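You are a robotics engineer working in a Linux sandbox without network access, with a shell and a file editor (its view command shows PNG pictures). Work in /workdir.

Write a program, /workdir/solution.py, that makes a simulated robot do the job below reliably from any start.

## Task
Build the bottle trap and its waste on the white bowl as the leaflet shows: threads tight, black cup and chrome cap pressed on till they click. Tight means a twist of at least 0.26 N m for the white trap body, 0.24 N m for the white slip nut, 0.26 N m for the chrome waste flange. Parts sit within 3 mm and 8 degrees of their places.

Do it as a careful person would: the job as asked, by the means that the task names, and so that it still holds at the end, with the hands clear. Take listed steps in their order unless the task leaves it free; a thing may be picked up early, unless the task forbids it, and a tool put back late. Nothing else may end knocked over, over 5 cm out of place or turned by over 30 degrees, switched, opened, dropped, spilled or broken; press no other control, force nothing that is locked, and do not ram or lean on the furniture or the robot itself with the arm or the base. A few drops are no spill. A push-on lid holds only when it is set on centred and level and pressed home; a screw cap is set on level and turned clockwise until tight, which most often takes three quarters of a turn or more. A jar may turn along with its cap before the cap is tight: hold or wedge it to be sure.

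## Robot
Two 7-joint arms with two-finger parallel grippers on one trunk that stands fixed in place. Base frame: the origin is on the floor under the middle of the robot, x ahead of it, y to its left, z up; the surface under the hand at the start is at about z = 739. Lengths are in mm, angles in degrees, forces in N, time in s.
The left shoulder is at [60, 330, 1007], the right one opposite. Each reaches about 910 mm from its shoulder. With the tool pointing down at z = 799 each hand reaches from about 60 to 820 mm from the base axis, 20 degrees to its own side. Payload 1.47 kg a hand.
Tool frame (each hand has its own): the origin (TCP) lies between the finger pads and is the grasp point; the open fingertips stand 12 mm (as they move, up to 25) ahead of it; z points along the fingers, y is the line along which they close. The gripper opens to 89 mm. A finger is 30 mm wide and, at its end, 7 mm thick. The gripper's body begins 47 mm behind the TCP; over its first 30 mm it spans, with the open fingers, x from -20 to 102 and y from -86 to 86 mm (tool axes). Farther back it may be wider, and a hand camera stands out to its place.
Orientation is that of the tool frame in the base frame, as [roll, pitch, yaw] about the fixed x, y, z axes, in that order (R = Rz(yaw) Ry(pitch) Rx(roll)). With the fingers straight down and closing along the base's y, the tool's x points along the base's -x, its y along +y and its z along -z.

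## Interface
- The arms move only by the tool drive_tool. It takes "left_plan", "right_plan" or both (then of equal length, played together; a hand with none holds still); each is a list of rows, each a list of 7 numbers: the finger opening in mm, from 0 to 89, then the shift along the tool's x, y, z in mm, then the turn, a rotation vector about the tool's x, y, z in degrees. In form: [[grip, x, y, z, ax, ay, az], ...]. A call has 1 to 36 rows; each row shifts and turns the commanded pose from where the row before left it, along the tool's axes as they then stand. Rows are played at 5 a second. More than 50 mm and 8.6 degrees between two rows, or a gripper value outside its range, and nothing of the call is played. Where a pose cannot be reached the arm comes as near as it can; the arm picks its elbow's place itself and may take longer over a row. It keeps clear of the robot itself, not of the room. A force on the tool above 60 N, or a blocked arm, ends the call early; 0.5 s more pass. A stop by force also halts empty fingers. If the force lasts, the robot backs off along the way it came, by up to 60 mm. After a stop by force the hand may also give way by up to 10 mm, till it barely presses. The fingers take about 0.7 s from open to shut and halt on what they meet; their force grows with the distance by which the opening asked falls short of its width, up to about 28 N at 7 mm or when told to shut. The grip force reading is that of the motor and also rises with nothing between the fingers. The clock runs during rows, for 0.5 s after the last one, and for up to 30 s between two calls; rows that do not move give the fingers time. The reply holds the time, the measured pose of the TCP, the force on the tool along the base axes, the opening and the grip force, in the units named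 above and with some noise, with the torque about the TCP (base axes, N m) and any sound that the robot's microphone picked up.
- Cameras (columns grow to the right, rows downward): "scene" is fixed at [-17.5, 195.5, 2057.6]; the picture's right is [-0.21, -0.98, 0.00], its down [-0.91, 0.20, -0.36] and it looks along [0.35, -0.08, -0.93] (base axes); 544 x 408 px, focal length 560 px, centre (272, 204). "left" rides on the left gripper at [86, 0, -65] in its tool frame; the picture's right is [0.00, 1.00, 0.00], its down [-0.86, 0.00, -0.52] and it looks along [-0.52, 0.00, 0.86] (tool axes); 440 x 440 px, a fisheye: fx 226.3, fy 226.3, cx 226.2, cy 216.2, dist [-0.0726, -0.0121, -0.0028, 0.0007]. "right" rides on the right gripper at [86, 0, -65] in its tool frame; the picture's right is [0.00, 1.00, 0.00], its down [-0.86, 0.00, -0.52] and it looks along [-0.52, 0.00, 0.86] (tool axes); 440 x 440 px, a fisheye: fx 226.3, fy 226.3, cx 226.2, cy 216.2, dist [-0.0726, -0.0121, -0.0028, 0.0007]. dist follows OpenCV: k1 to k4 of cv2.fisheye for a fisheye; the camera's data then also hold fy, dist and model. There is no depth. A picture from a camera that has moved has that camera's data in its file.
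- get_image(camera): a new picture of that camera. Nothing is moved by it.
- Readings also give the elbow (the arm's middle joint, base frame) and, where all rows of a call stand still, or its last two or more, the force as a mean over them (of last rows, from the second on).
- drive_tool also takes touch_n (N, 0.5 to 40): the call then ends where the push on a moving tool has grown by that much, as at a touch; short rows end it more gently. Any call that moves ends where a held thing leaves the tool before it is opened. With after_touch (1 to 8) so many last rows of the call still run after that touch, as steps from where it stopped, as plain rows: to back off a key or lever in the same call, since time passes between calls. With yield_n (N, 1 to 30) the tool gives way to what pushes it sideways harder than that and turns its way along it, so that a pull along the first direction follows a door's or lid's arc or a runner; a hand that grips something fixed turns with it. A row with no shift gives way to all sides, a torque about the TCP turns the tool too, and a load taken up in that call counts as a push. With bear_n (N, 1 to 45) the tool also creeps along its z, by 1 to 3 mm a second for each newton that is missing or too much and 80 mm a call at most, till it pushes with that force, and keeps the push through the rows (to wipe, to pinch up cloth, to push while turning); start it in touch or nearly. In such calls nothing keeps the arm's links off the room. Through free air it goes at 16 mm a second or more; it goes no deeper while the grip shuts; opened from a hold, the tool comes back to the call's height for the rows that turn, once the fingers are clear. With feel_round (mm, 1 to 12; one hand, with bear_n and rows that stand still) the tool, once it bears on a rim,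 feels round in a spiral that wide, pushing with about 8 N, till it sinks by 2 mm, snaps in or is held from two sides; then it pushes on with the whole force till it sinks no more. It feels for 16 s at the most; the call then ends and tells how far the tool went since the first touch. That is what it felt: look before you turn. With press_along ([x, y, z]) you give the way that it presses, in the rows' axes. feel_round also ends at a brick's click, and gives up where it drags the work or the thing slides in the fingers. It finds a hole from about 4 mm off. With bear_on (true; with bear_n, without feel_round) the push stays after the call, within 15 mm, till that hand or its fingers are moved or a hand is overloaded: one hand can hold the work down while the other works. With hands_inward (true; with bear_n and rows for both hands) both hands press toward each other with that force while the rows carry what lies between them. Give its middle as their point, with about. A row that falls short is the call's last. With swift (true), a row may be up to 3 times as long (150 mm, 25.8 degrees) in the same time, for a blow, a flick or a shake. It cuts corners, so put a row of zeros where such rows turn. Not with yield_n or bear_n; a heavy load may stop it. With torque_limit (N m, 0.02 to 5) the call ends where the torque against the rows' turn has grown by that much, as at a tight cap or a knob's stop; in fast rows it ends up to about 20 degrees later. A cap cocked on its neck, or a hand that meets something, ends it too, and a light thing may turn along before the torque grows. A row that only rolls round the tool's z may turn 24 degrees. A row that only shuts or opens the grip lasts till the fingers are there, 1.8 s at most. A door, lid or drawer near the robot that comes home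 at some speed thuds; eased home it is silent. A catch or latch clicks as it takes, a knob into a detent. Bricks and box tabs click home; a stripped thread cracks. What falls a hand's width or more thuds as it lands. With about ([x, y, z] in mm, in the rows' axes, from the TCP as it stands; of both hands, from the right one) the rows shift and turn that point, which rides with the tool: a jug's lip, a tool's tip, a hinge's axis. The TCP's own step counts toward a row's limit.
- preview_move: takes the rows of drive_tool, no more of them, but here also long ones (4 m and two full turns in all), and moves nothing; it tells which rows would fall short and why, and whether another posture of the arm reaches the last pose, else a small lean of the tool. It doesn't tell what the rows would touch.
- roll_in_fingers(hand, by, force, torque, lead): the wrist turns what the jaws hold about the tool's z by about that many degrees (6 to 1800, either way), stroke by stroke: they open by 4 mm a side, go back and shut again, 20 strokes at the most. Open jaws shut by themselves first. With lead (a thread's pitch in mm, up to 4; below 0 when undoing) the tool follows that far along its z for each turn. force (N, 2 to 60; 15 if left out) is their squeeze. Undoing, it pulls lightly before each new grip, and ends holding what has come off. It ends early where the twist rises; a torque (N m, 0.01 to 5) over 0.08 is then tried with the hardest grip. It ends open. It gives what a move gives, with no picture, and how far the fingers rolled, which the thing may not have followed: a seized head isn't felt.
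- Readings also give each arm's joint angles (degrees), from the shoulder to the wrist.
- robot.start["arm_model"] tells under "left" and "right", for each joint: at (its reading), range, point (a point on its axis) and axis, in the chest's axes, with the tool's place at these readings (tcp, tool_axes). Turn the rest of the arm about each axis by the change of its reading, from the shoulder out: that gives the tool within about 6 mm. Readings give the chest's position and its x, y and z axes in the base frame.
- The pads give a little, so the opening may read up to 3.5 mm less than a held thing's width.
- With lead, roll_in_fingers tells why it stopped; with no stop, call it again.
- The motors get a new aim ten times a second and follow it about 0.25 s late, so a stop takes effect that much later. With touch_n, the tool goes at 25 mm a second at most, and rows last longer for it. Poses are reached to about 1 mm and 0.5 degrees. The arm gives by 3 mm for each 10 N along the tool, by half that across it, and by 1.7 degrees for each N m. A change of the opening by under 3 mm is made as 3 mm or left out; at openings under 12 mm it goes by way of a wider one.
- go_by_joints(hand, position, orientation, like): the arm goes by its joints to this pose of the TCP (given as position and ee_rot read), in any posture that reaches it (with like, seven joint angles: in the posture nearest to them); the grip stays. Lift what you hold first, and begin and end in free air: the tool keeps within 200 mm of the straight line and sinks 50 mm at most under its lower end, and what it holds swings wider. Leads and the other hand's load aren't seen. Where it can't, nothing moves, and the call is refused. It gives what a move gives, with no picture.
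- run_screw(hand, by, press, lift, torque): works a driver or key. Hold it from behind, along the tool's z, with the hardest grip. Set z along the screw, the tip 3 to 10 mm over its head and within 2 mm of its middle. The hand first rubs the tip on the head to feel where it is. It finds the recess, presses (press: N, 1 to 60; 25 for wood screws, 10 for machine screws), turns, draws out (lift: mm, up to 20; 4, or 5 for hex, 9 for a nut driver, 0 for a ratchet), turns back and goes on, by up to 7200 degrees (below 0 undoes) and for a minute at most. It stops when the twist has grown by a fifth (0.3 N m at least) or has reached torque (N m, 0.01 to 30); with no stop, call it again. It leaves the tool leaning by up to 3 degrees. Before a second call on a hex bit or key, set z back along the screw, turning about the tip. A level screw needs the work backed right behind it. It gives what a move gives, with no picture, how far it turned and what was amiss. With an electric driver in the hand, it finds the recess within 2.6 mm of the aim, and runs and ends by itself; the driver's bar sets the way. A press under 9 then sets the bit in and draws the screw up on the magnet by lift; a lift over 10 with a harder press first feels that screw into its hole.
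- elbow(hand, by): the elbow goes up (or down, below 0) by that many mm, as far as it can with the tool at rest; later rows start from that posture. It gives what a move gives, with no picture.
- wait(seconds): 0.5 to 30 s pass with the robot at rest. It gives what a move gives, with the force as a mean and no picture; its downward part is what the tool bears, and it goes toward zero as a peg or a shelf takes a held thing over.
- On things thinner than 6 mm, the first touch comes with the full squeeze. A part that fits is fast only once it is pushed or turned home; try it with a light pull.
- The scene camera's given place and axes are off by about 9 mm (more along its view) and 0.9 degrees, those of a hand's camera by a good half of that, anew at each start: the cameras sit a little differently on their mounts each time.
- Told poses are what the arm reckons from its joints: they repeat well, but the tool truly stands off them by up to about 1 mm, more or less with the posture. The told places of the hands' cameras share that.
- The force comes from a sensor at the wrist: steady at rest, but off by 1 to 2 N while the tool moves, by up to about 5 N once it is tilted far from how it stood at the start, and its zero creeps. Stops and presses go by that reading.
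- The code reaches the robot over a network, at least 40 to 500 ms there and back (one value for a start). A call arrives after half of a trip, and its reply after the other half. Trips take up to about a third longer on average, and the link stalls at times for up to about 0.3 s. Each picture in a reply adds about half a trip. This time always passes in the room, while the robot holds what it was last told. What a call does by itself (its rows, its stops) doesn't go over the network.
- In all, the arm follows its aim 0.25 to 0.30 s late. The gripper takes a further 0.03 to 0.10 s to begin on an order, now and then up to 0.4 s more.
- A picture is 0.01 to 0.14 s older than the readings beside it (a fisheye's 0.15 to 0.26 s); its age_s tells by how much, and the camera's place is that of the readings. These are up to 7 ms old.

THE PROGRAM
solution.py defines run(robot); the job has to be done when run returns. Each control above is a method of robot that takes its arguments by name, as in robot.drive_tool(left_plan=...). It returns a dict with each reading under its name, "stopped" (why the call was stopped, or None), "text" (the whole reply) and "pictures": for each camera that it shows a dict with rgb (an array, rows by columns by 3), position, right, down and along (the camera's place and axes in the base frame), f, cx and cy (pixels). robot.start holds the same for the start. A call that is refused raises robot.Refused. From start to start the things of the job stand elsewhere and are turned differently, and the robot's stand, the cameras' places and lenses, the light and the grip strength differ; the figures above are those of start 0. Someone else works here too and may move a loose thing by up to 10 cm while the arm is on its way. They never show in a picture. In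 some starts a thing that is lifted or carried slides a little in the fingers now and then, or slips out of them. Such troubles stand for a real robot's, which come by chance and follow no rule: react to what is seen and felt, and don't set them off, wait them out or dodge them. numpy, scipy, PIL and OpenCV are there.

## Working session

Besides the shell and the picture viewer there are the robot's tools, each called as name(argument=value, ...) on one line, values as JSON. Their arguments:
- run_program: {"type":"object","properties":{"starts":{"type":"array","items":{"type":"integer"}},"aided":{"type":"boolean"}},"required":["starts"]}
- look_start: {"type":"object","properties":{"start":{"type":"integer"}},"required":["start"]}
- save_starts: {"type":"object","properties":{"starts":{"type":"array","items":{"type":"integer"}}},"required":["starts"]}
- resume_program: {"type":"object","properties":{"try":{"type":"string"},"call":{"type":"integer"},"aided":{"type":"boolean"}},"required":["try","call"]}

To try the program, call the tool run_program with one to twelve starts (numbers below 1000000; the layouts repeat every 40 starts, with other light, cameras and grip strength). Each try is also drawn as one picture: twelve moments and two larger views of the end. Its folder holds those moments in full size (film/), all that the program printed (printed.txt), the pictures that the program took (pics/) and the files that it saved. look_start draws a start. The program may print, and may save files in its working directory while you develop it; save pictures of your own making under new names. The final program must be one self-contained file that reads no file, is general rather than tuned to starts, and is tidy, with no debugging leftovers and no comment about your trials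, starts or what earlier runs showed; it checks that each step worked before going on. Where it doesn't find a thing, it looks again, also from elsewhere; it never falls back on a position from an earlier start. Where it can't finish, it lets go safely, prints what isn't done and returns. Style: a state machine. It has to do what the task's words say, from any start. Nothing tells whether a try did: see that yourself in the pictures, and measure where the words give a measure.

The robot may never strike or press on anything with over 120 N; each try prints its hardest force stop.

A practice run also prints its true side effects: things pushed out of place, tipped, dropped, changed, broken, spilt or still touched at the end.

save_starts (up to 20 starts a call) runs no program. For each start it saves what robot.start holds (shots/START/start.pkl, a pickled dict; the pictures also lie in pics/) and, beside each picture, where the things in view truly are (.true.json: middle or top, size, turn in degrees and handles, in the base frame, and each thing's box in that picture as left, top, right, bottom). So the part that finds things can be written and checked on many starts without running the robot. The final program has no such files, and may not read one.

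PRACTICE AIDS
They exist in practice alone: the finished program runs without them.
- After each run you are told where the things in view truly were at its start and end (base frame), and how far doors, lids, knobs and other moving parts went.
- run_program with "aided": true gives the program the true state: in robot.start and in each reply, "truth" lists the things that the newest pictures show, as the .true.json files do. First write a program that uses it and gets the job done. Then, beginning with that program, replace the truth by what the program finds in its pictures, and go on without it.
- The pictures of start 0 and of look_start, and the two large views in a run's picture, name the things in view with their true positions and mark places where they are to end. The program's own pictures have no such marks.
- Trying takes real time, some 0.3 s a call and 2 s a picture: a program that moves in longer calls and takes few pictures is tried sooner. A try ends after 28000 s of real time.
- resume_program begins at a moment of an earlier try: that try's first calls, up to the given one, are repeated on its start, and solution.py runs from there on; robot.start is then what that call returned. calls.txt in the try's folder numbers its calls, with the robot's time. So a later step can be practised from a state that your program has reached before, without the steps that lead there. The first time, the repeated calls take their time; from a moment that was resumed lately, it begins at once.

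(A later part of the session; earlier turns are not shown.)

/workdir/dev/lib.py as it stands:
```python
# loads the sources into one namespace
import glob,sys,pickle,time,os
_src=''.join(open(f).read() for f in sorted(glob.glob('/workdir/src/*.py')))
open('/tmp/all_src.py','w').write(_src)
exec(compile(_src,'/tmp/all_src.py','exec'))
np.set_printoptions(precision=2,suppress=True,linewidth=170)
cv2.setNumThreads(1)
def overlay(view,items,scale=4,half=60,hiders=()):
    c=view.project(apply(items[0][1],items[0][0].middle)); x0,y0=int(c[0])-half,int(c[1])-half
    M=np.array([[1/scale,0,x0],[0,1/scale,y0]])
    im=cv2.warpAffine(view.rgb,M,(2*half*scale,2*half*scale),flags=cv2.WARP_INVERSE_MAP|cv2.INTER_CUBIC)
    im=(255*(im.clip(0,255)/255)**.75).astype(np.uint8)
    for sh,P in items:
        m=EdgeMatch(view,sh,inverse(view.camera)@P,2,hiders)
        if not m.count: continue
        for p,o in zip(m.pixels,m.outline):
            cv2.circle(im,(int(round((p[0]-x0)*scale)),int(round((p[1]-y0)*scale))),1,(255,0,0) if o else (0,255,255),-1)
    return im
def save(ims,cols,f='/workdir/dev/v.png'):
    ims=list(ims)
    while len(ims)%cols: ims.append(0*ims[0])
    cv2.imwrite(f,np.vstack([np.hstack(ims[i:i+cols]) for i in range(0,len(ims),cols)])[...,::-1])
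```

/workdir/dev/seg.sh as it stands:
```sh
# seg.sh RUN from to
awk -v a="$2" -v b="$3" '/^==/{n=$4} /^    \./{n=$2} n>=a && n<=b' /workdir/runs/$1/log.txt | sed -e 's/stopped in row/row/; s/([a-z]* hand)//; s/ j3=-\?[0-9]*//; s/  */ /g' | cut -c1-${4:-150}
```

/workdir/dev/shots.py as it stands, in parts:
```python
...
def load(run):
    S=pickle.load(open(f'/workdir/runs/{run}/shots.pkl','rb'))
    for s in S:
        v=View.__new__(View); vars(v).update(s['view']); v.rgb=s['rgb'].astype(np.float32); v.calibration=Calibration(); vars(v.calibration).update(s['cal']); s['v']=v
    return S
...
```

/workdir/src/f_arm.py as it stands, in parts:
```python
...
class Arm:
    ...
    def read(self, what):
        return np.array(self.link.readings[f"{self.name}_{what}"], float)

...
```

run_program(starts=[2022,2024,2028,2030,2031,2032,2033,2034,2035,2037,2039,2010], aided=true)

```text
start 2022: the program ran to its end; ended at 2647 s after 1287 calls; force stops 0; side effects: tr cup is still touched; tr flange is still touched; picture: runs/051_start2022/film.png
truly, at the start (base frame, mm): green bowl seal middle [310.0, -40.0, 762.0], turned 36.0 degrees; grey inlet pipe middle [574.0, -27.0, 805.0], turned -163.0 degrees; blue cone washer middle [407.0, 235.0, 762.0], turned -15.0 degrees; yellow basin gasket middle [512.0, -402.0, 762.0], turned -178.0 degrees; teal hair catcher middle [448.0, -198.0, 780.0], turned -137.0 degrees; white trap body middle [523.0, 214.0, 782.0], turned -180.0 degrees; white slip nut middle [423.0, -105.0, 768.0], turned -156.0 degrees; black waste cup middle [538.0, -156.0, 781.0], turned -124.0 degrees; chrome waste flange middle [375.0, -199.0, 774.0], turned -85.0 degrees; chrome waste cap middle [441.0, -269.0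, 767.0], turned -71.0 degrees; white trap bowl middle [494.0, -77.0, 786.0], turned -85.0 degrees; trap parts board middle [449.0, -82.0, 761.0], turned -85.0 degrees; trap leaflet middle [764.0, -93.0, 882.0], turned -83.0 degrees
truly, at the end (base frame, mm): grey inlet pipe middle [495.0, -77.0, 904.0], turned 39.0 degrees; yellow basin gasket middle [496.0, -77.0, 985.0], turned -113.0 degrees; teal hair catcher middle [451.0, -198.0, 780.0], turned -135.0 degrees; white trap body middle [496.0, -91.0, 844.0], turned -86.0 degrees; white slip nut middle [495.0, -77.0, 886.0], turned 34.0 degrees; black waste cup middle [495.0, -77.0, 956.0], turned -92.0 degrees; chrome waste flange middle [495.0, -77.0, 981.0], turned -17.0 degrees; chrome waste cap middle [441.0, -270.0, 767.0], turned -71.0 degrees; white trap bowl middle [495.0, -77.0, 786.0], turned -39.0 degrees; trap parts board middle [450.0, -82.0, 761.0], turned -85.0 degrees; trap leaflet middle [764.0, -93.0, 882.0], turned -83.0 degrees
real time built 7 t=2646 real=6036 set_on(body)@179: the white trap body has slipped out | screw(body)@313: the white trap body doesn't get tight | screw(body)@356: the white trap body doesn't get tight | check(washer)@508: the blue cone washer isn't seen at its place | set_on(nut)@619: the white slip nut has slipped out | set_on(cup)@777: the black waste cup has slipped out | set_on(gasket)@888: the yellow basin gasket isn't seen in the fingers | locate(gasket)@902: the yellow basin gasket has moved | set_on(flange)@961: the chrome waste flange has slipped out | screw(flange)@1061: the thread of the chrome waste flange has jammed | screw(flange)@1101: the thread of the chrome waste flange has jammed | screw(flange)@1141: the thread of the chrome waste flange has jammed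 | screw(flange)@1181: the thread of the chrome waste flange has jammed | screw(flange)@1221: the thread of the chrome waste flange has jammed | screw(flange)@1261: the thread of the chrome waste flange has jammed

start 2024: the program ran to its end; ended at 1763 s after 1098 calls; force stops 0; side effects: none; picture: runs/051_start2024/film.png
truly, at the start (base frame, mm): green bowl seal middle [537.0, 66.0, 763.0], turned -4.0 degrees; grey inlet pipe middle [585.0, -59.0, 806.0], turned -166.0 degrees; blue cone washer middle [621.0, 247.0, 763.0], turned 111.0 degrees; yellow basin gasket middle [754.0, -309.0, 764.0], turned -89.0 degrees; teal hair catcher middle [552.0, -150.0, 780.0], turned -16.0 degrees; white trap body middle [771.0, 263.0, 776.0], turned 24.0 degrees; white slip nut middle [458.0, -115.0, 765.0], turned -161.0 degrees; black waste cup middle [695.0, -206.0, 781.0], turned 96.0 degrees; chrome waste flange middle [594.0, -298.0, 774.0], turned -167.0 degrees; chrome waste cap middle [600.0, -220.0, 768.0], turned 93.0 degrees; trap parts board middle [613.0, -25.0, 762.0], turned -85.0 degrees; white trap bowl middle [658.0, -22.0, 786.0], turned -85.0 degrees
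truly, at the end (base frame, mm): grey inlet pipe middle [657.0, -22.0, 904.0], turned 2.0 degrees; yellow basin gasket middle [657.0, -22.0, 981.0], turned -89.0 degrees; white trap body middle [658.0, -36.0, 844.0], turned -85.0 degrees; white slip nut middle [657.0, -22.0, 886.0], turned -77.0 degrees; black waste cup middle [657.0, -22.0, 956.0], turned 96.0 degrees; chrome waste flange middle [657.0, -22.0, 976.0], turned 123.0 degrees; chrome waste cap middle [657.0, -22.0, 1006.0], turned 74.0 degrees
END built 10 t=1763 real=3164 set_on(body)@219: the green bowl seal is no longer seen at its place | set_on(body)@245: the green bowl seal is no longer seen at its place | locate(pipe)@364: the grey inlet pipe has moved | locate(pipe)@371: the grey inlet pipe has gone | set_on(washer)@486: the blue cone washer isn't seen in the fingers | locate(washer)@500: the blue cone washer has moved | set_on(nut)@562: the white slip nut has slipped out | set_on(catcher)@951: the teal hair catcher has slipped out | grasp(cap)@1040: the chrome waste cap has moved | locate(cap)@1046: the chrome waste cap has moved

start 2028: the program ran to its end; ended at 1589 s after 936 calls; force stops 0; side effects: none; picture: runs/051_start2028/film.png
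truly, at the start (base frame, mm): green bowl seal middle [577.0, 76.0, 749.0], turned -95.0 degrees; grey inlet pipe middle [683.0, 59.0, 792.0], turned 47.0 degrees; blue cone washer middle [547.0, 265.0, 749.0], turned -56.0 degrees; yellow basin gasket middle [661.0, -335.0, 750.0], turned 42.0 degrees; teal hair catcher middle [603.0, -241.0, 767.0], turned -95.0 degrees; white trap body middle [698.0, 199.0, 769.0], turned -63.0 degrees; white slip nut middle [493.0, -194.0, 755.0], turned -104.0 degrees; black waste cup middle [761.0, 66.0, 768.0], turned -167.0 degrees; chrome waste flange middle [586.0, -146.0, 761.0], turned -116.0 degrees; chrome waste cap middle [550.0, -315.0, 754.0], turned 121.0 degrees; trap parts board middle [628.0, -29.0, 748.0], turned -96.0 degrees; white trap bowl middle [673.0, -34.0, 773.0], turned -96.0 degrees
truly, at the end (base frame, mm): green bowl seal middle [673.0, -34.0, 799.0], turned 94.0 degrees; grey inlet pipe middle [732.0, 9.0, 761.0], turned 65.0 degrees; blue cone washer middle [547.0, 265.0, 749.0], turned -56.0 degrees; yellow basin gasket middle [661.0, -335.0, 750.0], turned 42.0 degrees; teal hair catcher middle [603.0, -241.0, 767.0], turned -95.0 degrees; white trap body middle [669.0, -21.0, 831.0], turned 105.0 degrees; white slip nut middle [493.0, -194.0, 755.0], turned -104.0 degrees; black waste cup middle [763.0, 67.0, 768.0], turned -168.0 degrees; chrome waste flange middle [586.0, -146.0, 761.0], turned -116.0 degrees; chrome waste cap middle [551.0, -315.0, 754.0], turned 121.0 degrees
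END built 2 t=1589 real=2111 set_on(body)@182: the white trap body has slipped out | set_on(pipe)@361: the grey inlet pipe has slipped out | grasp(pipe)@407: there is no way to take the grey inlet pipe | grasp(pipe)@495: there is no way to take the grey inlet pipe | grasp(pipe)@583: there is no way to take the grey inlet pipe | grasp(pipe)@672: there is no way to take the grey inlet pipe | grasp(pipe)@760: there is no way to take the grey inlet pipe | grasp(pipe)@847: there is no way to take the grey inlet pipe | grasp(pipe)@935: there is no way to take the grey inlet pipe

start 2030: the program ran to its end; ended at 1271 s after 833 calls; force stops 0; side effects: tr nut on the floor; picture: runs/051_start2030/film.png
truly, at the start (base frame, mm): green bowl seal middle [614.0, -157.0, 750.0], turned 172.0 degrees; grey inlet pipe middle [629.0, -234.0, 793.0], turned 131.0 degrees; blue cone washer middle [445.0, 207.0, 750.0], turned -119.0 degrees; yellow basin gasket middle [369.0, -134.0, 751.0], turned -55.0 degrees; teal hair catcher middle [415.0, -221.0, 767.0], turned -96.0 degrees; white trap body middle [602.0, 194.0, 770.0], turned -84.0 degrees; white slip nut middle [419.0, -12.0, 755.0], turned 14.0 degrees; black waste cup middle [634.0, 51.0, 768.0], turned 83.0 degrees; chrome waste flange middle [492.0, -168.0, 761.0], turned -145.0 degrees; chrome waste cap middle [513.0, -267.0, 755.0], turned 77.0 degrees; white trap bowl middle [563.0, -39.0, 773.0], turned -96.0 degrees; trap parts board middle [519.0, -35.0, 749.0], turned -96.0 degrees
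truly, at the end (base frame, mm): grey inlet pipe middle [563.0, -41.0, 892.0], turned 129.0 degrees; blue cone washer middle [563.0, -40.0, 875.0], turned 156.0 degrees; yellow basin gasket middle [369.0, -134.0, 751.0], turned -55.0 degrees; teal hair catcher middle [415.0, -221.0, 767.0], turned -96.0 degrees; white trap body middle [566.0, -26.0, 831.0], turned 78.0 degrees; white slip nut middle [256.0, -86.0, 21.0], turned -137.0 degrees; black waste cup middle [635.0, 50.0, 768.0], turned 86.0 degrees; chrome waste flange middle [492.0, -168.0, 761.0], turned -145.0 degrees; chrome waste cap middle [513.0, -267.0, 755.0], turned 77.0 degrees
END built 4 t=1271 real=1852 set_on(seal)@141: the green bowl seal isn't seen in the fingers | locate(seal)@156: the green bowl seal has gone | set_on(body)@298: the white trap body has slipped out | set_on(pipe)@478: the grey inlet pipe has slipped out | check(washer)@612: the blue cone washer isn't seen at its place | press(washer)@627: the hand has passed by the blue cone washer | set_on(nut)@739: the white slip nut has slipped out | locate(nut)@785: the white slip nut has moved | locate(nut)@794: the white slip nut has moved | locate(nut)@800: the white slip nut has moved | locate(nut)@809: the white slip nut has moved | locate(nut)@818: the white slip nut has moved | locate(nut)@824: the white slip nut has moved | locate(nut)@830: the white slip nut has gone

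start 2031: the program ran to its end; ended at 1548 s after 1024 calls; force stops 0; side effects: none; picture: runs/051_start2031/film.png
truly, at the start (base frame, mm): green bowl seal middle [735.0, 43.0, 756.0], turned 44.0 degrees; grey inlet pipe middle [623.0, 22.0, 799.0], turned -116.0 degrees; blue cone washer middle [527.0, 187.0, 756.0], turned -176.0 degrees; yellow basin gasket middle [751.0, -104.0, 757.0], turned -65.0 degrees; teal hair catcher middle [557.0, -187.0, 773.0], turned 73.0 degrees; white trap body middle [687.0, 313.0, 771.0], turned 38.0 degrees; white slip nut middle [481.0, -142.0, 761.0], turned 63.0 degrees; black waste cup middle [572.0, -430.0, 765.0], turned 120.0 degrees; chrome waste flange middle [630.0, -175.0, 767.0], turned 162.0 degrees; chrome waste cap middle [543.0, -320.0, 760.0], turned -34.0 degrees; trap parts board middle [615.0, -42.0, 755.0], turned -84.0 degrees
truly, at the end (base frame, mm): grey inlet pipe middle [660.0, -37.0, 896.0], turned 27.0 degrees; yellow basin gasket middle [747.0, -71.0, 757.0], turned -73.0 degrees; teal hair catcher middle [556.0, -187.0, 773.0], turned 73.0 degrees; white trap body middle [661.0, -51.0, 837.0], turned -83.0 degrees; white slip nut middle [659.0, -37.0, 879.0], turned 153.0 degrees; black waste cup middle [660.0, -37.0, 949.0], turned 120.0 degrees; chrome waste flange middle [629.0, -175.0, 767.0], turned 162.0 degrees; chrome waste cap middle [543.0, -321.0, 760.0], turned -34.0 degrees
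END built 6 t=1548 real=2213 set_on(body)@199: the white trap body has slipped out | set_on(gasket)@605: the yellow basin gasket isn't seen in the fingers | locate(gasket)@619: the yellow basin gasket has gone | grasp(gasket)@666: there is no way to take the yellow basin gasket | grasp(gasket)@752: there is no way to take the yellow basin gasket | grasp(gasket)@839: there is no way to take the yellow basin gasket | grasp(gasket)@927: there is no way to take the yellow basin gasket | locate(gasket)@1013: the yellow basin gasket has moved | locate(gasket)@1021: the yellow basin gasket has gone

start 2032: the program ran to its end; ended at 1409 s after 888 calls; force stops 0; side effects: none; picture: runs/051_start2032/film.png
truly, at the start (base frame, mm): green bowl seal middle [294.0, -8.0, 745.0], turned -98.0 degrees; grey inlet pipe middle [317.0, 97.0, 788.0], turned -137.0 degrees; blue cone washer middle [378.0, 258.0, 745.0], turned -109.0 degrees; yellow basin gasket middle [312.0, -406.0, 737.0], turned 103.0 degrees; teal hair catcher middle [303.0, -285.0, 763.0], turned -108.0 degrees; white trap body middle [526.0, 280.0, 764.0], turned -38.0 degrees; white slip nut middle [240.0, -134.0, 748.0], turned -103.0 degrees; black waste cup middle [500.0, -120.0, 764.0], turned 65.0 degrees; chrome waste flange middle [393.0, -174.0, 757.0], turned -13.0 degrees; chrome waste cap middle [412.0, -284.0, 750.0], turned 99.0 degrees; white trap bowl middle [448.0, -19.0, 769.0], turned -91.0 degrees; trap parts board middle [403.0, -19.0, 744.0], turned -91.0 degrees; trap leaflet middle [721.0, -38.0, 864.0], turned -85.0 degrees
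truly, at the end (base frame, mm): grey inlet pipe middle [448.0, -19.0, 886.0], turned 89.0 degrees; yellow basin gasket middle [448.0, -20.0, 963.0], turned 139.0 degrees; teal hair catcher middle [448.0, -19.0, 968.0], turned -51.0 degrees; white trap body middle [448.0, -33.0, 827.0], turned -91.0 degrees; white slip nut middle [448.0, -19.0, 869.0], turned 36.0 degrees; black waste cup middle [448.0, -19.0, 939.0], turned 115.0 degrees; chrome waste flange middle [448.0, -19.0, 959.0], turned 27.0 degrees; chrome waste cap middle [448.0, -19.0, 989.0], turned 96.0 degrees
END built 10 t=1409 real=2567 set_on(seal)@141: the green bowl seal isn't seen in the fingers | locate(seal)@155: the green bowl seal has gone | set_on(flange)@694: the chrome waste flange has slipped out

start 2033: the program ran to its end; ended at 1324 s after 804 calls; force stops 0; side effects: none; picture: runs/051_start2033/film.png
truly, at the start (base frame, mm): green bowl seal middle [414.0, -198.0, 753.0], turned 62.0 degrees; grey inlet pipe middle [324.0, -151.0, 796.0], turned 104.0 degrees; blue cone washer middle [340.0, 142.0, 753.0], turned 7.0 degrees; yellow basin gasket middle [484.0, -400.0, 754.0], turned 109.0 degrees; teal hair catcher middle [300.0, -359.0, 770.0], turned 6.0 degrees; white trap body middle [561.0, 223.0, 767.0], turned 120.0 degrees; white slip nut middle [549.0, 9.0, 758.0], turned -124.0 degrees; black waste cup middle [406.0, -490.0, 762.0], turned 70.0 degrees; chrome waste flange middle [334.0, -217.0, 764.0], turned -94.0 degrees; chrome waste cap middle [424.0, -300.0, 757.0], turned 72.0 degrees; white trap bowl middle [471.0, -116.0, 776.0], turned -94.0 degrees; trap parts board middle [426.0, -113.0, 752.0], turned -94.0 degrees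; trap leaflet middle [723.0, -148.0, 872.0], turned -87.0 degrees
truly, at the end (base frame, mm): 
END built 4 t=1324 real=1834 calibrate(seal)@57: the bowl isn't to be seen | grasp(seal)@184: the right hand has met something on its way | set_on(seal)@211: the green bowl seal isn't seen in the fingers | locate(seal)@225: the green bowl seal has gone | set_on(washer)@544: the blue cone washer isn't seen in the fingers | locate(washer)@561: the blue cone washer has gone | set_on(nut)@667: the white slip nut has slipped out | locate(nut)@714: the white slip nut has moved | locate(nut)@721: the white slip nut has gone | locate(nut)@803: there is no viewpoint within reach | locate(nut)@803: there is no viewpoint within reach | locate(nut)@803: there is no viewpoint within reach | locate(nut)@803: there is no viewpoint within reach | locate(nut)@803: there is no viewpoint within reach

start 2034: the program ran to its end; ended at 1668 s after 1051 calls; force stops 0; side effects: none; picture: runs/051_start2034/film.png
truly, at the start (base frame, mm): green bowl seal middle [644.0, -23.0, 763.0], turned 11.0 degrees; grey inlet pipe middle [503.0, -91.0, 806.0], turned -172.0 degrees; blue cone washer middle [649.0, 200.0, 763.0], turned 168.0 degrees; yellow basin gasket middle [429.0, -380.0, 764.0], turned -33.0 degrees; teal hair catcher middle [522.0, -184.0, 781.0], turned -126.0 degrees; white trap body middle [451.0, 207.0, 783.0], turned -136.0 degrees; white slip nut middle [368.0, 18.0, 767.0], turned -166.0 degrees; black waste cup middle [635.0, -377.0, 782.0], turned 92.0 degrees; chrome waste flange middle [430.0, -234.0, 775.0], turned 176.0 degrees; chrome waste cap middle [540.0, -369.0, 768.0], turned 32.0 degrees; trap parts board middle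 [530.0, -80.0, 762.0], turned -87.0 degrees; white trap bowl middle [575.0, -78.0, 787.0], turned -87.0 degrees
truly, at the end (base frame, mm): grey inlet pipe middle [574.0, -79.0, 904.0], turned -47.0 degrees; yellow basin gasket middle [574.0, -78.0, 981.0], turned -1.0 degrees; white trap body middle [575.0, -93.0, 845.0], turned -87.0 degrees; white slip nut middle [574.0, -79.0, 887.0], turned -5.0 degrees; black waste cup middle [574.0, -79.0, 957.0], turned 110.0 degrees; chrome waste flange middle [574.0, -79.0, 977.0], turned 119.0 degrees; chrome waste cap middle [575.0, -79.0, 1007.0], turned 84.0 degrees
END built 10 t=1668 real=2794 set_on(seal)@141: the green bowl seal isn't seen in the fingers | locate(seal)@155: the green bowl seal has moved | locate(pipe)@344: the grey inlet pipe has moved | grasp(cup)@531: the black waste cup has moved | locate(cup)@537: the black waste cup has moved | set_on(cup)@560: the black waste cup has slipped out | set_on(gasket)@668: the yellow basin gasket isn't seen in the fingers | locate(gasket)@682: the yellow basin gasket has gone | set_on(catcher)@858: the teal hair catcher has slipped out | set_on(cap)@962: the chrome waste cap has slipped out

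start 2035: the program ran to its end; ended at 1820 s after 1148 calls; force stops 0; side effects: none; picture: runs/051_start2035/film.png
truly, at the start (base frame, mm): green bowl seal middle [559.0, 120.0, 750.0], turned -68.0 degrees; grey inlet pipe middle [454.0, 135.0, 784.0], turned -86.0 degrees; blue cone washer middle [482.0, 222.0, 750.0], turned -118.0 degrees; yellow basin gasket middle [558.0, -8.0, 751.0], turned 17.0 degrees; teal hair catcher middle [583.0, -226.0, 767.0], turned -137.0 degrees; white trap body middle [730.0, 268.0, 769.0], turned -86.0 degrees; white slip nut middle [679.0, 128.0, 755.0], turned -64.0 degrees; black waste cup middle [714.0, -48.0, 768.0], turned 21.0 degrees; chrome waste flange middle [628.0, -91.0, 761.0], turned -152.0 degrees; chrome waste cap middle [650.0, -239.0, 754.0], turned -86.0 degrees; trap parts board middle [640.0, 26.0, 749.0], turned -86.0 degrees; white trap bowl middle [685.0, 30.0, 773.0], turned -86.0 degrees
truly, at the end (base frame, mm): grey inlet pipe middle [684.0, 30.0, 891.0], turned -41.0 degrees; yellow basin gasket middle [684.0, 30.0, 968.0], turned -41.0 degrees; white trap body middle [685.0, 16.0, 831.0], turned -88.0 degrees; white slip nut middle [684.0, 30.0, 873.0], turned 160.0 degrees; chrome waste flange middle [684.0, 30.0, 963.0], turned 165.0 degrees; chrome waste cap middle [684.0, 30.0, 994.0], turned -142.0 degrees
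END built 9 t=1820 real=3153 set_on(seal)@139: the green bowl seal isn't seen in the fingers | locate(seal)@153: the green bowl seal has moved | set_on(body)@217: the white trap body has slipped out | set_on(nut)@527: the white slip nut has slipped out | set_on(gasket)@760: the yellow basin gasket isn't seen in the fingers | set_down(gasket)@761: the left arm doesn't reach there | locate(gasket)@774: the yellow basin gasket has moved | set_on(flange)@840: the chrome waste flange has slipped out | set_on(cap)@1038: the chrome waste cap has slipped out | locate(cap)@1087: the chrome waste cap has moved | locate(cap)@1097: the chrome waste cap has moved | grasp(cap)@1110: the chrome waste cap has moved | locate(cap)@1116: the chrome waste cap has moved | locate(cap)@1125: the chrome waste cap has moved | locate(cap)@1134: the chrome waste cap has moved | grasp(cap)@1143: the chrome waste cap has moved

start 2037: the program ran to its end; ended at 1809 s after 1116 calls; force stops 0; side effects: none; picture: runs/051_start2037/film.png
truly, at the start (base frame, mm): green bowl seal middle [548.0, 54.0, 754.0], turned -17.0 degrees; grey inlet pipe middle [486.0, -41.0, 797.0], turned -159.0 degrees; blue cone washer middle [440.0, 205.0, 754.0], turned 153.0 degrees; yellow basin gasket middle [514.0, -322.0, 755.0], turned -94.0 degrees; teal hair catcher middle [462.0, -232.0, 771.0], turned -74.0 degrees; white trap body middle [675.0, 263.0, 775.0], turned 166.0 degrees; white slip nut middle [352.0, -46.0, 757.0], turned -156.0 degrees; black waste cup middle [417.0, 87.0, 772.0], turned -69.0 degrees; chrome waste flange middle [419.0, -143.0, 765.0], turned -94.0 degrees; chrome waste cap middle [421.0, -321.0, 759.0], turned -176.0 degrees; white trap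 bowl middle [556.0, -42.0, 777.0], turned -94.0 degrees; trap parts board middle [511.0, -39.0, 753.0], turned -94.0 degrees; trap leaflet middle [815.0, -95.0, 873.0], turned -95.0 degrees
truly, at the end (base frame, mm): grey inlet pipe middle [556.0, -43.0, 895.0], turned 29.0 degrees; yellow basin gasket middle [556.0, -43.0, 972.0], turned -21.0 degrees; teal hair catcher middle [557.0, -42.0, 976.0], turned -90.0 degrees; white trap body middle [555.0, -56.0, 835.0], turned -94.0 degrees; white slip nut middle [556.0, -43.0, 877.0], turned 46.0 degrees; black waste cup middle [556.0, -43.0, 947.0], turned -100.0 degrees; chrome waste flange middle [556.0, -43.0, 967.0], turned -102.0 degrees; chrome waste cap middle [557.0, -42.0, 998.0], turned -176.0 degrees
END built 10 t=1809 real=2927 set_on(seal)@141: the green bowl seal isn't seen in the fingers | locate(seal)@155: the green bowl seal has gone | set_on(body)@322: the white trap body has slipped out | set_on(nut)@605: the white slip nut has slipped out | set_on(gasket)@804: the yellow basin gasket isn't seen in the fingers | locate(gasket)@818: the yellow basin gasket has gone | set_on(flange)@922: the chrome waste flange has slipped out | locate(flange)@969: the chrome waste flange has moved

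start 2039: the program ran to its end; ended at 1049 s after 582 calls; force stops 0; side effects: none; picture: runs/051_start2039/film.png
truly, at the start (base frame, mm): green bowl seal middle [359.0, 184.0, 755.0], turned 54.0 degrees; grey inlet pipe middle [550.0, 118.0, 798.0], turned -163.0 degrees; blue cone washer middle [355.0, 315.0, 755.0], turned 112.0 degrees; yellow basin gasket middle [519.0, -295.0, 747.0], turned -133.0 degrees; teal hair catcher middle [444.0, -123.0, 773.0], turned -16.0 degrees; white trap body middle [501.0, 349.0, 775.0], turned 30.0 degrees; white slip nut middle [364.0, -27.0, 761.0], turned -164.0 degrees; black waste cup middle [612.0, -182.0, 774.0], turned 45.0 degrees; chrome waste flange middle [454.0, -53.0, 767.0], turned -111.0 degrees; chrome waste cap middle [480.0, -206.0, 760.0], turned -91.0 degrees; white trap bowl middle [540.0, 58.0, 779.0], turned -91.0 degrees; trap parts board middle [495.0, 59.0, 754.0], turned -91.0 degrees
truly, at the end (base frame, mm): grey inlet pipe middle [402.0, 116.0, 798.0], turned 137.0 degrees; blue cone washer middle [355.0, 315.0, 755.0], turned 112.0 degrees; yellow basin gasket middle [519.0, -295.0, 747.0], turned -133.0 degrees; teal hair catcher middle [444.0, -123.0, 773.0], turned -16.0 degrees; white trap body middle [534.0, 45.0, 845.0], turned -113.0 degrees; white slip nut middle [364.0, -27.0, 761.0], turned -164.0 degrees; black waste cup middle [612.0, -182.0, 774.0], turned 45.0 degrees; chrome waste flange middle [454.0, -53.0, 767.0], turned -111.0 degrees; chrome waste cap middle [480.0, -206.0, 760.0], turned -91.0 degrees
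END built 1 t=1048 real=1721 set_on(seal)@141: the green bowl seal isn't seen in the fingers | locate(seal)@155: the green bowl seal has gone | survey(seal)@235: the green bowl seal isn't to be seen | set_on(body)@295: the white trap body has slipped out | screw(body)@397: the thread of the white trap body has jammed | screw(body)@422: the thread of the white trap body has jammed | screw(body)@455: the thread of the white trap body has jammed | screw(body)@488: the thread of the white trap body has jammed | screw(body)@521: the thread of the white trap body has jammed | screw(body)@546: the thread of the white trap body has jammed | screw(body)@579: the thread of the white trap body has jammed

start 2010: the program ran to its end; ended at 1053 s after 507 calls; force stops 0; side effects: none; picture: runs/051_start2010/film.png
truly, at the start (base frame, mm): green bowl seal middle [328.0, 117.0, 751.0], turned 69.0 degrees; grey inlet pipe middle [600.0, 166.0, 795.0], turned -99.0 degrees; blue cone washer middle [442.0, 259.0, 752.0], turned 179.0 degrees; yellow basin gasket middle [573.0, -156.0, 753.0], turned 115.0 degrees; teal hair catcher middle [366.0, -62.0, 770.0], turned 105.0 degrees; white trap body middle [459.0, 352.0, 772.0], turned 20.0 degrees; white slip nut middle [349.0, 32.0, 758.0], turned -30.0 degrees; black waste cup middle [319.0, -175.0, 771.0], turned -8.0 degrees; chrome waste flange middle [469.0, -54.0, 764.0], turned 104.0 degrees; chrome waste cap middle [400.0, -184.0, 757.0], turned 30.0 degrees; white trap bowl middle [523.0, 57.0, 776.0], turned -95.0 degrees; trap parts board middle [479.0, 61.0, 751.0], turned -95.0 degrees; trap leaflet middle [790.0, 15.0, 871.0], turned -96.0 degrees
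truly, at the end (base frame, mm): grey inlet pipe middle [717.0, 258.0, 755.0], turned -34.0 degrees; blue cone washer middle [441.0, 261.0, 752.0], turned 179.0 degrees; yellow basin gasket middle [572.0, -154.0, 753.0], turned 115.0 degrees; teal hair catcher middle [365.0, -60.0, 770.0], turned 105.0 degrees; white trap body middle [530.0, 48.0, 834.0], turned -60.0 degrees; white slip nut middle [348.0, 34.0, 758.0], turned -30.0 degrees; black waste cup middle [319.0, -173.0, 771.0], turned -8.0 degrees; chrome waste flange middle [468.0, -52.0, 764.0], turned 104.0 degrees; chrome waste cap middle [399.0, -182.0, 757.0], turned 30.0 degrees
END built 2 t=1053 real=1541 set_on(body)@178: the white trap body has slipped out | locate(pipe)@342: the grey inlet pipe has moved | locate(pipe)@348: the grey inlet pipe has moved | locate(pipe)@354: the grey inlet pipe has moved | locate(pipe)@360: the grey inlet pipe has gone | survey(pipe)@400: the grey inlet pipe isn't to be seen | locate(pipe)@493: the grey inlet pipe has moved | locate(pipe)@499: the grey inlet pipe has moved | locate(pipe)@505: the grey inlet pipe has moved
```

```bash
cd /workdir/dev; cat > t54.py <<'EOF'
import glob,re,sys,os,pickle
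rows=[]
for g in sys.argv[1:]:
  for f in sorted(glob.glob('/workdir/runs/'+g+'/log.txt')):
    L=open(f).read().split('\n'); S=pickle.load(open(f.replace('log.txt','shots.pkl'),'rb')); n=0
    for i,l in enumerate(L):
        if l.startswith('    . '): n=int(l.split()[1])
        if l.startswith('DROP '):
            p=l.split()[1]; name=next(k for k in S[-1]['T'] if k.endswith(p)); pos=[float(x) for x in re.search(r'\[(.*)\]',l)[1].split()]
            later=[s for s in S if s['n']>n+3 and s['state'] in('locate','grasp')]; 
            k=next((s for s in later if s['state']=='grasp'),later[-1]); t=k['T'][name]
            rows.append((p,'%s sh%s h%.0f -> t%d d%.0f z%.0f'%(f.split('/')[3][-4:],l.split()[3],pos[2]-k['level'],t['tilt'],((t['centre'][0]-pos[0])**2+(t['centre'][1]-pos[1])**2)**.5,t['foot_top_z'][0]-k['level'])))
for p in sorted({r[0] for r in rows}): print(p,'|'.join(r[1] for r in rows if r[0]==p))
EOF
python3 t54.py '051_*'
```

```text
body 2010 sh0.66 h208 -> t99 d122 z-20|2022 sh0.00 h222 -> t95 d115 z-26|2028 sh0.00 h223 -> t95 d108 z-16|2030 sh0.45 h192 -> t96 d133 z-13|2031 sh0.64 h261 -> t95 d92 z-17|2035 sh0.37 h183 -> t117 d75 z-29|2037 sh0.00 h153 -> t95 d48 z-25|2039 sh0.00 h163 -> t95 d87 z-16
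cap 2034 sh0.00 h158 -> t0 d2 z-1|2035 sh1.00 h318 -> t0 d7 z239
catcher 2024 sh0.47 h283 -> t0 d7 z-1|2034 sh0.34 h245 -> t0 d2 z-1
cup 2022 sh0.00 h184 -> t0 d3 z-1|2034 sh0.00 h183 -> t0 d1 z-1
flange 2022 sh0.00 h172 -> t70 d33 z-14|2032 sh0.33 h239 -> t0 d33 z-0|2035 sh0.54 h264 -> t0 d4 z-1|2037 sh0.00 h172 -> t70 d29 z-14
gasket 2022 sh0.00 h151 -> t165 d38 z-13|2031 sh0.31 h205 -> t0 d4 z-1|2034 sh0.00 h155 -> t0 d2 z-1|2035 sh1.00 h324 -> t0 d2 z-1|2037 sh0.72 h252 -> t0 d4 z-1
nut 2022 sh0.73 h251 -> t0 d68 z-1|2024 sh0.00 h156 -> t180 d73 z-10|2030 sh0.00 h148 -> t90 d121 z-750|2033 sh0.00 h149 -> t130 d65 z-17|2035 sh0.47 h234 -> t158 d56 z-4|2037 sh0.69 h232 -> t22 d7 z-3
pipe 2024 sh0.00 h227 -> t0 d1 z-1|2028 sh0.00 h230 -> t90 d65 z-5|2030 sh0.45 h244 -> t0 d1 z-1|2031 sh0.00 h147 -> t0 d1 z-1|2034 sh0.00 h147 -> t0 d1 z-1|2037 sh0.32 h229 -> t0 d1 z-1
seal 2028 sh0.00 h155 -> t0 d144 z50|2030 sh0.40 h149 -> t0 d14 z-1|2032 sh0.48 h151 -> t0 d10 z-0|2033 sh0.63 h148 -> t0 d42 z0|2034 sh0.25 h152 -> t0 d4 z-1|2035 sh0.00 h154 -> t0 d19 z-1|2037 sh0.40 h148 -> t0 d103 z-1|2039 sh1.00 h139 -> t28 d7 z39
washer 2022 sh0.00 h157 -> t0 d3 z-1|2024 sh0.00 h155 -> t0 d3 z-1|2030 sh0.51 h191 -> t0 d3 z-1|2033 sh0.77 h239 -> t0 d7 z0
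```

```bash
cd /workdir/dev; cat > t55.py <<'EOF'
import pickle,sys,re
run,part,a=sys.argv[1],sys.argv[2],int(sys.argv[3])
S=pickle.load(open(f'../runs/{run}/shots.pkl','rb')); T={int(l.split()[0]):float(l.split()[1]) for l in open(f'../runs/{run}/calls.txt') if l[0].isdigit()}; last=None; out=[]
for s in S:
    t=next(v for k,v in s['T'].items() if k.endswith(part)) if s['n']>=a else None
    if t and t['centre']!=last: last=t['centre']; out.append('%.0fs %s (%d %d %d)t%d'%(T[s['n']],s['state'][:2],*last,t['tilt']))
print(run,' '.join(out[:int(sys.argv[4])]))
EOF
python3 t55.py 051_start2030 nut 730 30; python3 t55.py 051_start2033 nut 658 30; python3 t55.py 051_start2010 pipe 170 60; python3 t55.py 051_start2028 pipe 350 20;  python3 t55.py 051_start2037 flange 912 20; python3 t55.py 051_start2024 nut 552 30
```

```text
051_start2030 1114s gr (419 -18 803)t0 1118s se (237 -102 21)t90 1124s se (256 -86 21)t90
051_start2033 1067s gr (549 8 806)t0 1071s se (640 106 764)t130
051_start2010 334s se (717 258 755)t90
051_start2028 643s gr (687 55 840)t1 648s se (732 9 761)t90
051_start2037 1488s gr (418 -144 814)t0 1492s se (422 -173 773)t70 1588s gr (421 -173 820)t70 1596s se (557 -43 1010)t2 1700s ch (556 -43 967)t0
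051_start2024 901s gr (445 -116 812)t15 905s se (425 -45 759)t180 997s gr (425 -44 807)t180 1019s lo (501 86 783)t90 1035s gr (500 85 831)t90 1044s se (657 -22 977)t1 1206s ch (657 -22 886)t0
```

```bash
cd /workdir; cat src/d_fit.py | sed -n 1,200p | grep -n "def \|^[A-Z]"; sed -n 55,175p src/e_search.py
```

```text
3:def in_sight(view, points, hiders):
16:    def __init__(self, view, shape, in_camera, reach, hiders=(), spacing=2.0):
44:    def moved(self, in_camera):
48:    def pull(self, in_camera, blur):
56:    def support(self, in_camera):
62:def fit_edges(pairs, layout, spread, reach, hiders=(), spacing=2.0):
80:        def each(method, values, *more):
95:def fit_pose(shape, views, guess, spread, reach, hiders=(), axes=np.eye(3), spacing=2.0):
100:    def placed(x):
        resting = shape.resting(tilt)
        points, across, _ = shape.edges(shape.middle + 400 * resting[2, :3], 5.0)
        points, across = (column[::len(points) // 70 + 1] for column in (points, across))
        sway = shape.extent * abs(np.sin(np.radians(tilt))) if shape.is_round else shape.extent
        yaws = np.linspace(0, 360, int(sway) + 1, endpoint=False)
        poses = [pose(Z * floor, turn(Z * yaw)) @ resting for yaw in yaws for floor in floors]
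        scores = np.array([self.match(apply(where, points), across @ where[:3, :3].T) for where in poses])
        best = scores.max(axis=0)
        peaks = np.argwhere(best >= cv2.dilate(best, np.ones((21, 21))))
        peaks = sorted(peaks, key=lambda peak: -best[tuple(peak)])[:count]
        return [(best[row, column], shifted(poses[scores[:, row, column].argmax()],
                                            (self.corner + self.CELL * [column, row, 0]) * [1, 1, 0]))
                for row, column in peaks]


def seen_points(shape, where, view, hiders=()):
    points = apply(where, shape.face(apply(inverse(where), view.eye)))
    return points[in_sight(view, points, hiders)]


def likeness(part, where, views, hiders=()):
    """How well the colours at a pose are those of a part, from 0 to 1.

    They may be paler or deeper, and close to the hand the part may be in its brownish shade.
    """
    tints = [view.tints(points) for view in views if len(points := seen_points(part.shape, where, view, hiders))]
    if not tints:
        return 0.0
    shade = np.interp(norm(views[0].told_tool[:3, 3] - apply(where, part.shape.middle)), [60, 110], [2.2, 1.0])
    seen = np.median(np.concatenate(tints), axis=0) + (shade - 1) * np.array([-0.04, 0.08, 0])
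    hue = np.array(part.tint[:2])
    depth = np.clip(seen[:2] @ hue / (hue @ hue + 1e-6), 0.65, 1.7)
    off_hue = norm(seen[:2] - depth * hue) / (0.28 + 0.1 * norm(hue)) / np.sqrt(shade)
    return 1 / (1 + off_hue ** 4 + ((seen[2] - part.tint[2]) / shade) ** 4)


def rated_fit(part, views, guess, spread, reach=5, hiders=(), **options):
    """How sure it is that a part lies near a guess, and its pose there."""
    where, score = fit_pose(part.shape, views, guess, spread, reach, hiders, **options)
    return score * likeness(part, where, views, hiders), where


def refine(part, views, guess, level):
    """Like rated_fit, for a loose part: it lies flat on the board or the table unless the views say otherwise."""
    views = nearest(views, guess[:3, 3], 4)
    if max(view.sees(apply(guess, part.shape.skin)).mean() for view in views) < 0.7:
        return 0.0, guess
    score, where = rated_fit(part, views, guess, (4, 4, 4, 10, 10, 10), spacing=3.0)
    if score > POSSIBLE and apart(where, guess)[1] > 3:
        score, where = rated_fit(part, views, where, (4, 4, 4, 10, 10, 10), spacing=3.0)
    if tilt_of(where) < 25:
        foot = apply(where, part.shape.middle) - part.shape.middle
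        foot[2] = min((level, level - BOARD_THICKNESS), key=lambda floor: abs(floor - foot[2]))
        flat_score, flat = rated_fit(part, views, pose(foot, upright(where)), (2, 2, 0, 0, 0, 5), 3, spacing=3.0)
        if flat_score > 0.9 * score:
            return max(score, flat_score), flat
    return score, where


def sightings(part, edge_map, views, level, taken):
    """Where a part may lie: pairs of how sure that is and the pose."""
    for tilt in part.tilts:
        guesses = [(score * likeness(part, where, nearest(views, where[:3, 3], 2)), where)
                   for score, where in edge_map.candidates(part.shape, tilt, (level, level - BOARD_THICKNESS))
                   if site_of(part, where, taken) is None]
        for _, guess in sorted(guesses, key=first, reverse=True)[:3 if tilt == part.tilts[0] else 2]:
            score, where = refine(part, views, guess, level)
            yield score * (1.0 if abs(tilt_of(where) - part.tilts[0]) < 30 else 0.9), where


def site_of(part, where, sites):
    """The number of the site at which a part's middle lies, or None."""
    return next(iter(np.flatnonzero(norm((sites - apply(where, part.shape.middle))[:, :2]) < 33)), None)


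def find_parts(parts, views, centre, reach, taken):
    """Poses of the parts that are seen round a point at the board's level, off the sites that are taken."""
    edge_map = EdgeMap(views, centre - [*reach, BOARD_THICKNESS], centre + [*reach, TALLEST])
    options = [(score, row, where) for row, part in enumerate(parts)
               for score, where in sightings(part, edge_map, views, centre[2], taken) if score > LIKELY]
    sites, poses = list(taken), {}
    scores = np.zeros((len(parts), len(taken) + len(options)))
    for score, row, where in sorted(options, key=first, reverse=True):
        if site_of(parts[row], where, sites) is None:
            sites.append(apply(where, parts[row].shape.middle))
        cell = row, site_of(parts[row], where, sites)
        if cell[1] >= len(taken) and cell not in poses:
            scores[cell], poses[cell] = score ** 2, where
    return {parts[cell[0]]: poses[cell] for cell in zip(*linear_sum_assignment(scores, True)) if cell in poses}


def find_outlet(views, seat, hiders):
    """How sure it is that the outlet of a body is seen, and its direction."""
    shape, to_cameras = Shape(Lathe(OUTLET.section)), [inverse(view.camera) for view in views]

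    def fitted(yaw):
        x, score = fit_edges([(view, shape) for view in views],
                             lambda x: to_cameras @ seat @ pose(x[:3], turn(Z * (yaw + x[3]))) @ OUTLET.frame,
                             (0.3, 0.3, 2, 8), 5, hiders, 3.0)
        return score, yaw + x[3]

    return max(map(fitted, range(0, 360, 12)))


def find_bowl(bowl, view, near):
    """Where the bowl's foot seems to be in a view whose camera is not calibrated yet, or None."""
    edge_map = EdgeMap([view], near - [35, 35, 24], near + [35, 35, 81])
    fits = [rated_fit(bowl, [view], guess, (6, 6, 9, 0, 0, 0), hiders=[(HOLDER, guess)])
            for _, guess in edge_map.candidates(bowl.shape, 0, near[2] + np.arange(-24, 25, 3))]
    score, where = max(((score / (1 + ((where[2, 3] - near[2]) / 30) ** 6), where) for score, where in fits), key=first)
    return where[:3, 3] if score > POSSIBLE else None


def guess_mount(views, feet):
    """Shifts a camera on its mount so that most places where it sees the bowl agree; returns that place."""
    rows = np.vstack([np.hstack([np.eye(3), -view.told[:3, :3]]) for view in views] + [0.2 * np.eye(6)[3:]])
    targets, weights = np.concatenate([*feet, np.zeros(3)]), np.ones(len(rows))
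    for _ in range(20):
        x = np.linalg.lstsq(rows * weights[:, None], targets * weights, rcond=None)[0]
        weights[:-3] = np.repeat(1 / np.hypot(1, norm((rows @ x - targets)[:-3].reshape(-1, 3)) / 3), 3)
    views[0].calibration.mount = pose(x[3:])
```

```bash
cd /workdir/dev; f() { sh seg.sh $1 $2 $3 140 | grep -E "^[A-Z]+:|(found|MISSING|refine|is_at) $4" | sed 's/true \[[^]]*\] z[-0-9]* yaw[-0-9]* t[0-9]* //; s/moved \[[^]]*\]//'; }; f 051_start2010 170 510 pipe; echo; f 051_start2033 660 810 nut | head -16; echo; f 051_start2035 1038 1125 cap
```

```text
 MISSING pipe true [717.0, 258.0, 755.0] z-17 yaw-34 t90
 refine pipe 0.24 err [-118.8 -95.4 41.6] t0.0 yaw0
 MISSING pipe true [717.0, 258.0, 755.0] z-17 yaw-34 t90
 found pipe err [-24. -32.1 42.2] t174.4 yaw0
 fit is_at pipe 0.63  err [-24. -32.1 42.2] t174.4 yaw0
LOCATE: the grey inlet pipe has moved
 refine pipe 0.35 err [-25.5 -32.2 41.6] t174.3 yaw0
 MISSING pipe true [717.0, 258.0, 755.0] z-17 yaw-34 t90
 found pipe err [10.9 22.6 32.2] t179.4 yaw0
 fit is_at pipe 0.49  err [11.3 22.1 32.2] t179.4 yaw0
LOCATE: the grey inlet pipe has moved
 refine pipe 0.45 err [12.8 22.4 29.8] t176.2 yaw-0
 MISSING pipe true [717.0, 258.0, 755.0] z-17 yaw-34 t90
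 found pipe err [-37.2 -53. 42.7] t3.5 yaw-0
 fit is_at pipe 0.56  err [-37.4 -53. 42.7] t3.5 yaw-0
LOCATE: the grey inlet pipe has moved
 refine pipe 0.26 err [-39.8 -53.2 41.6] t0.0 yaw0
 MISSING pipe true [717.0, 258.0, 755.0] z-17 yaw-34 t90
 MISSING pipe true [717.0, 258.0, 755.0] z-17 yaw-34 t90
LOCATE: the grey inlet pipe has gone
 MISSING pipe true [717.0, 258.0, 755.0] z-17 yaw-34 t90
SURVEY: the grey inlet pipe isn't to be seen
 found pipe err [-347.7 414.9 32.6] t0.0 yaw0
 refine pipe 0.39 err [-345.1 415. 32.6] t0.0 yaw0
 found pipe err [-259. 426.3 32.6] t0.0 yaw0
 fit is_at pipe 0.58  err [-258.8 426.1 32.6] t0.0 yaw0
LOCATE: the grey inlet pipe has moved
 refine pipe 0.37 err [-258.3 427.8 32.6] t0.0 yaw0
 found pipe err [-176.7 395.5 31.4] t3.9 yaw-0
 fit is_at pipe 0.02  err [-176.3 396.2 31.4] t3.9 yaw-0
 found pipe err [-257.8 441.3 41.6] t0.0 yaw-0
 fit is_at pipe 0.57  err [-257.8 441.3 41.6] t0.0 yaw-0
LOCATE: the grey inlet pipe has moved
 refine pipe 0.28 err [-256.3 440. 41.6] t0.0 yaw-0
 found pipe err [-213. 387.8 32.6] t0.0 yaw-0
 fit is_at pipe 0.38  err [-212.5 387.2 32.6] t0.0 yaw-0
LOCATE: the grey inlet pipe has moved

 found nut err [-464.6 -574.9 7.7] t86.7 yaw2 bowl yaw-29 t0 body yaw60
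 refine nut 0.28 err [-463.2 -574.6 8.6] t92.6 yaw-1 bowl yaw-29 t0 body yaw60
 MISSING nut bowl yaw-29 t0 body yaw60
 found nut err [-472.7 -446.5 8.5] t90.6 yaw-96 bowl yaw-29 t0 body yaw60
 fit is_at nut 0.58  err [-472.7 -446.4 8.5] t90.6 yaw-96 bowl yaw-29 t0 body y
LOCATE: the white slip nut has moved
 refine nut 0.09 err [-472.5 -447. 10.4] t91.1 yaw-95 bowl yaw-29 t0 body yaw60
 MISSING nut bowl yaw-29 t0 body yaw60
 MISSING nut bowl yaw-29 t0 body yaw60
LOCATE: the white slip nut has gone
 found nut err [-566.9 165.5 0.2] t87.7 yaw160 bowl yaw-29 t0 body yaw60
LOCATE: there is no viewpoint within reach
LOCATE: there is no viewpoint within reach
LOCATE: there is no viewpoint within reach
LOCATE: there is no viewpoint within reach
LOCATE: there is no viewpoint within reach

 found cap err [-227.8 -268.6 -235. ] t58.8 yaw-83
 refine cap 0.24 err [-228.2 -268.7 -237. ] t65.3 yaw-84
 found cap err [-312.6 -194.9 -235. ] t34.9 yaw68
 fit is_at cap 0.49  err [-312.3 -195.1 -235. ] t34.9 yaw68
LOCATE: the chrome waste cap has moved
 refine cap 0.36 err [-312.3 -195.4 -236. ] t37.7 yaw68
 found cap err [-340.7 -105.8 -238.9] t0.0 yaw-0
 fit is_at cap 0.22  err [-340.7 -105.8 -238.9] t0.0 yaw-0
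 found cap err [-281.1 -83.2 -245.6] t28.2 yaw-66
 fit is_at cap 0.62  err [-280.9 -83. -245.6] t28.2 yaw-66
LOCATE: the chrome waste cap has moved
 refine cap 0.39 err [-280.9 -81.5 -247.9] t0.0 yaw-67
 found cap err [-280.7 -73.1 -239.7] t7.8 yaw0
 fit is_at cap 0.42  err [-280.4 -73. -239.7] t7.8 yaw0
 fit is_at cap 0.20  err [-281. -72.7 -239.7] t7.8 yaw0
GRASP: the chrome waste cap has moved
 refine cap 0.32 err [-284.2 -70.1 -238.9] t0.0 yaw0
 found cap err [-355. -137.3 -236.7] t2.7 yaw0
 fit is_at cap 0.11  err [-355. -137.2 -236.7] t2.7 yaw0
 found cap err [-316. -135. -236.4] t63.3 yaw-76
 fit is_at cap 0.57  err [-316. -135.2 -236.4] t63.3 yaw-76
LOCATE: the chrome waste cap has moved
 refine cap 0.36 err [-316.9 -135.7 -237.5] t65.7 yaw-81
 found cap err [-398.6 -62.1 -238.9] t0.0 yaw0
 fit is_at cap 0.49  err [-398.6 -61.8 -238.9] t0.0 yaw0
LOCATE: the chrome waste cap has moved
```

```bash
cd /workdir/dev; cat shots.py | head -40; python3 - <<'EOF'
import pickle
for r,a,b in(('2010',335,362),('2033',705,722),('2028',400,410),('2031',660,667)):
    S=pickle.load(open(f'/workdir/runs/051_start{r}/shots.pkl','rb'))
    print(r,[(i,s['n'],s['state'][:2]) for i,s in enumerate(S) if a<s['n']<b])
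EOF
grep -n "^POSSIBLE\|^LIKELY\|^CERTAIN\|CERTAIN =" ../src/*.py
```

```text
from lib import *
def load(run):
    S=pickle.load(open(f'/workdir/runs/{run}/shots.pkl','rb'))
    for s in S:
        v=View.__new__(View); vars(v).update(s['view']); v.rgb=s['rgb'].astype(np.float32); v.calibration=Calibration(); vars(v.calibration).update(s['cal']); s['v']=v
    return S
KIT={p.name.split()[-1]:p for p in make_kit()}
if __name__=='__main__':
    S=load(sys.argv[1])
    if len(sys.argv)==2:
        for i,s in enumerate(S): print(i,s['n'],s['state'],s['part'] and s['part'].split()[-1],s['arm'][0],end='; ')
    else:
        ims=[S[int(i)]['rgb'] for i in sys.argv[2:]]; save(ims,min(3,len(ims)))
2010 [(61, 336, 'ch'), (62, 339, 'lo'), (63, 342, 'lo'), (64, 345, 'lo'), (65, 348, 'lo'), (66, 351, 'lo'), (67, 354, 'lo'), (68, 357, 'lo'), (69, 360, 'lo')]
2033 [(149, 707, 'su'), (150, 711, 'lo'), (151, 714, 'lo'), (152, 718, 'lo'), (153, 721, 'lo')]
2028 [(81, 404, 'lo'), (82, 407, 'lo')]
2031 [(121, 663, 'lo'), (122, 666, 'lo')]
../src/e_search.py:3:POSSIBLE, LIKELY, CERTAIN = 0.35, 0.48, 0.68
```

```bash
cd /workdir/dev; cat > v2.py <<'EOF'
from shots import *
ims=[]
for a in sys.argv[1:]:
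    r,*ix=a.split(':'); S=load(r); ims+=[S[int(i)]['rgb'] for i in ix]
save(ims,min(3,len(ims)))
EOF
python3 v2.py 051_start2010:63:65 051_start2028:81 051_start2031:121 051_start2033:140:151
```

```text
(no output)
```

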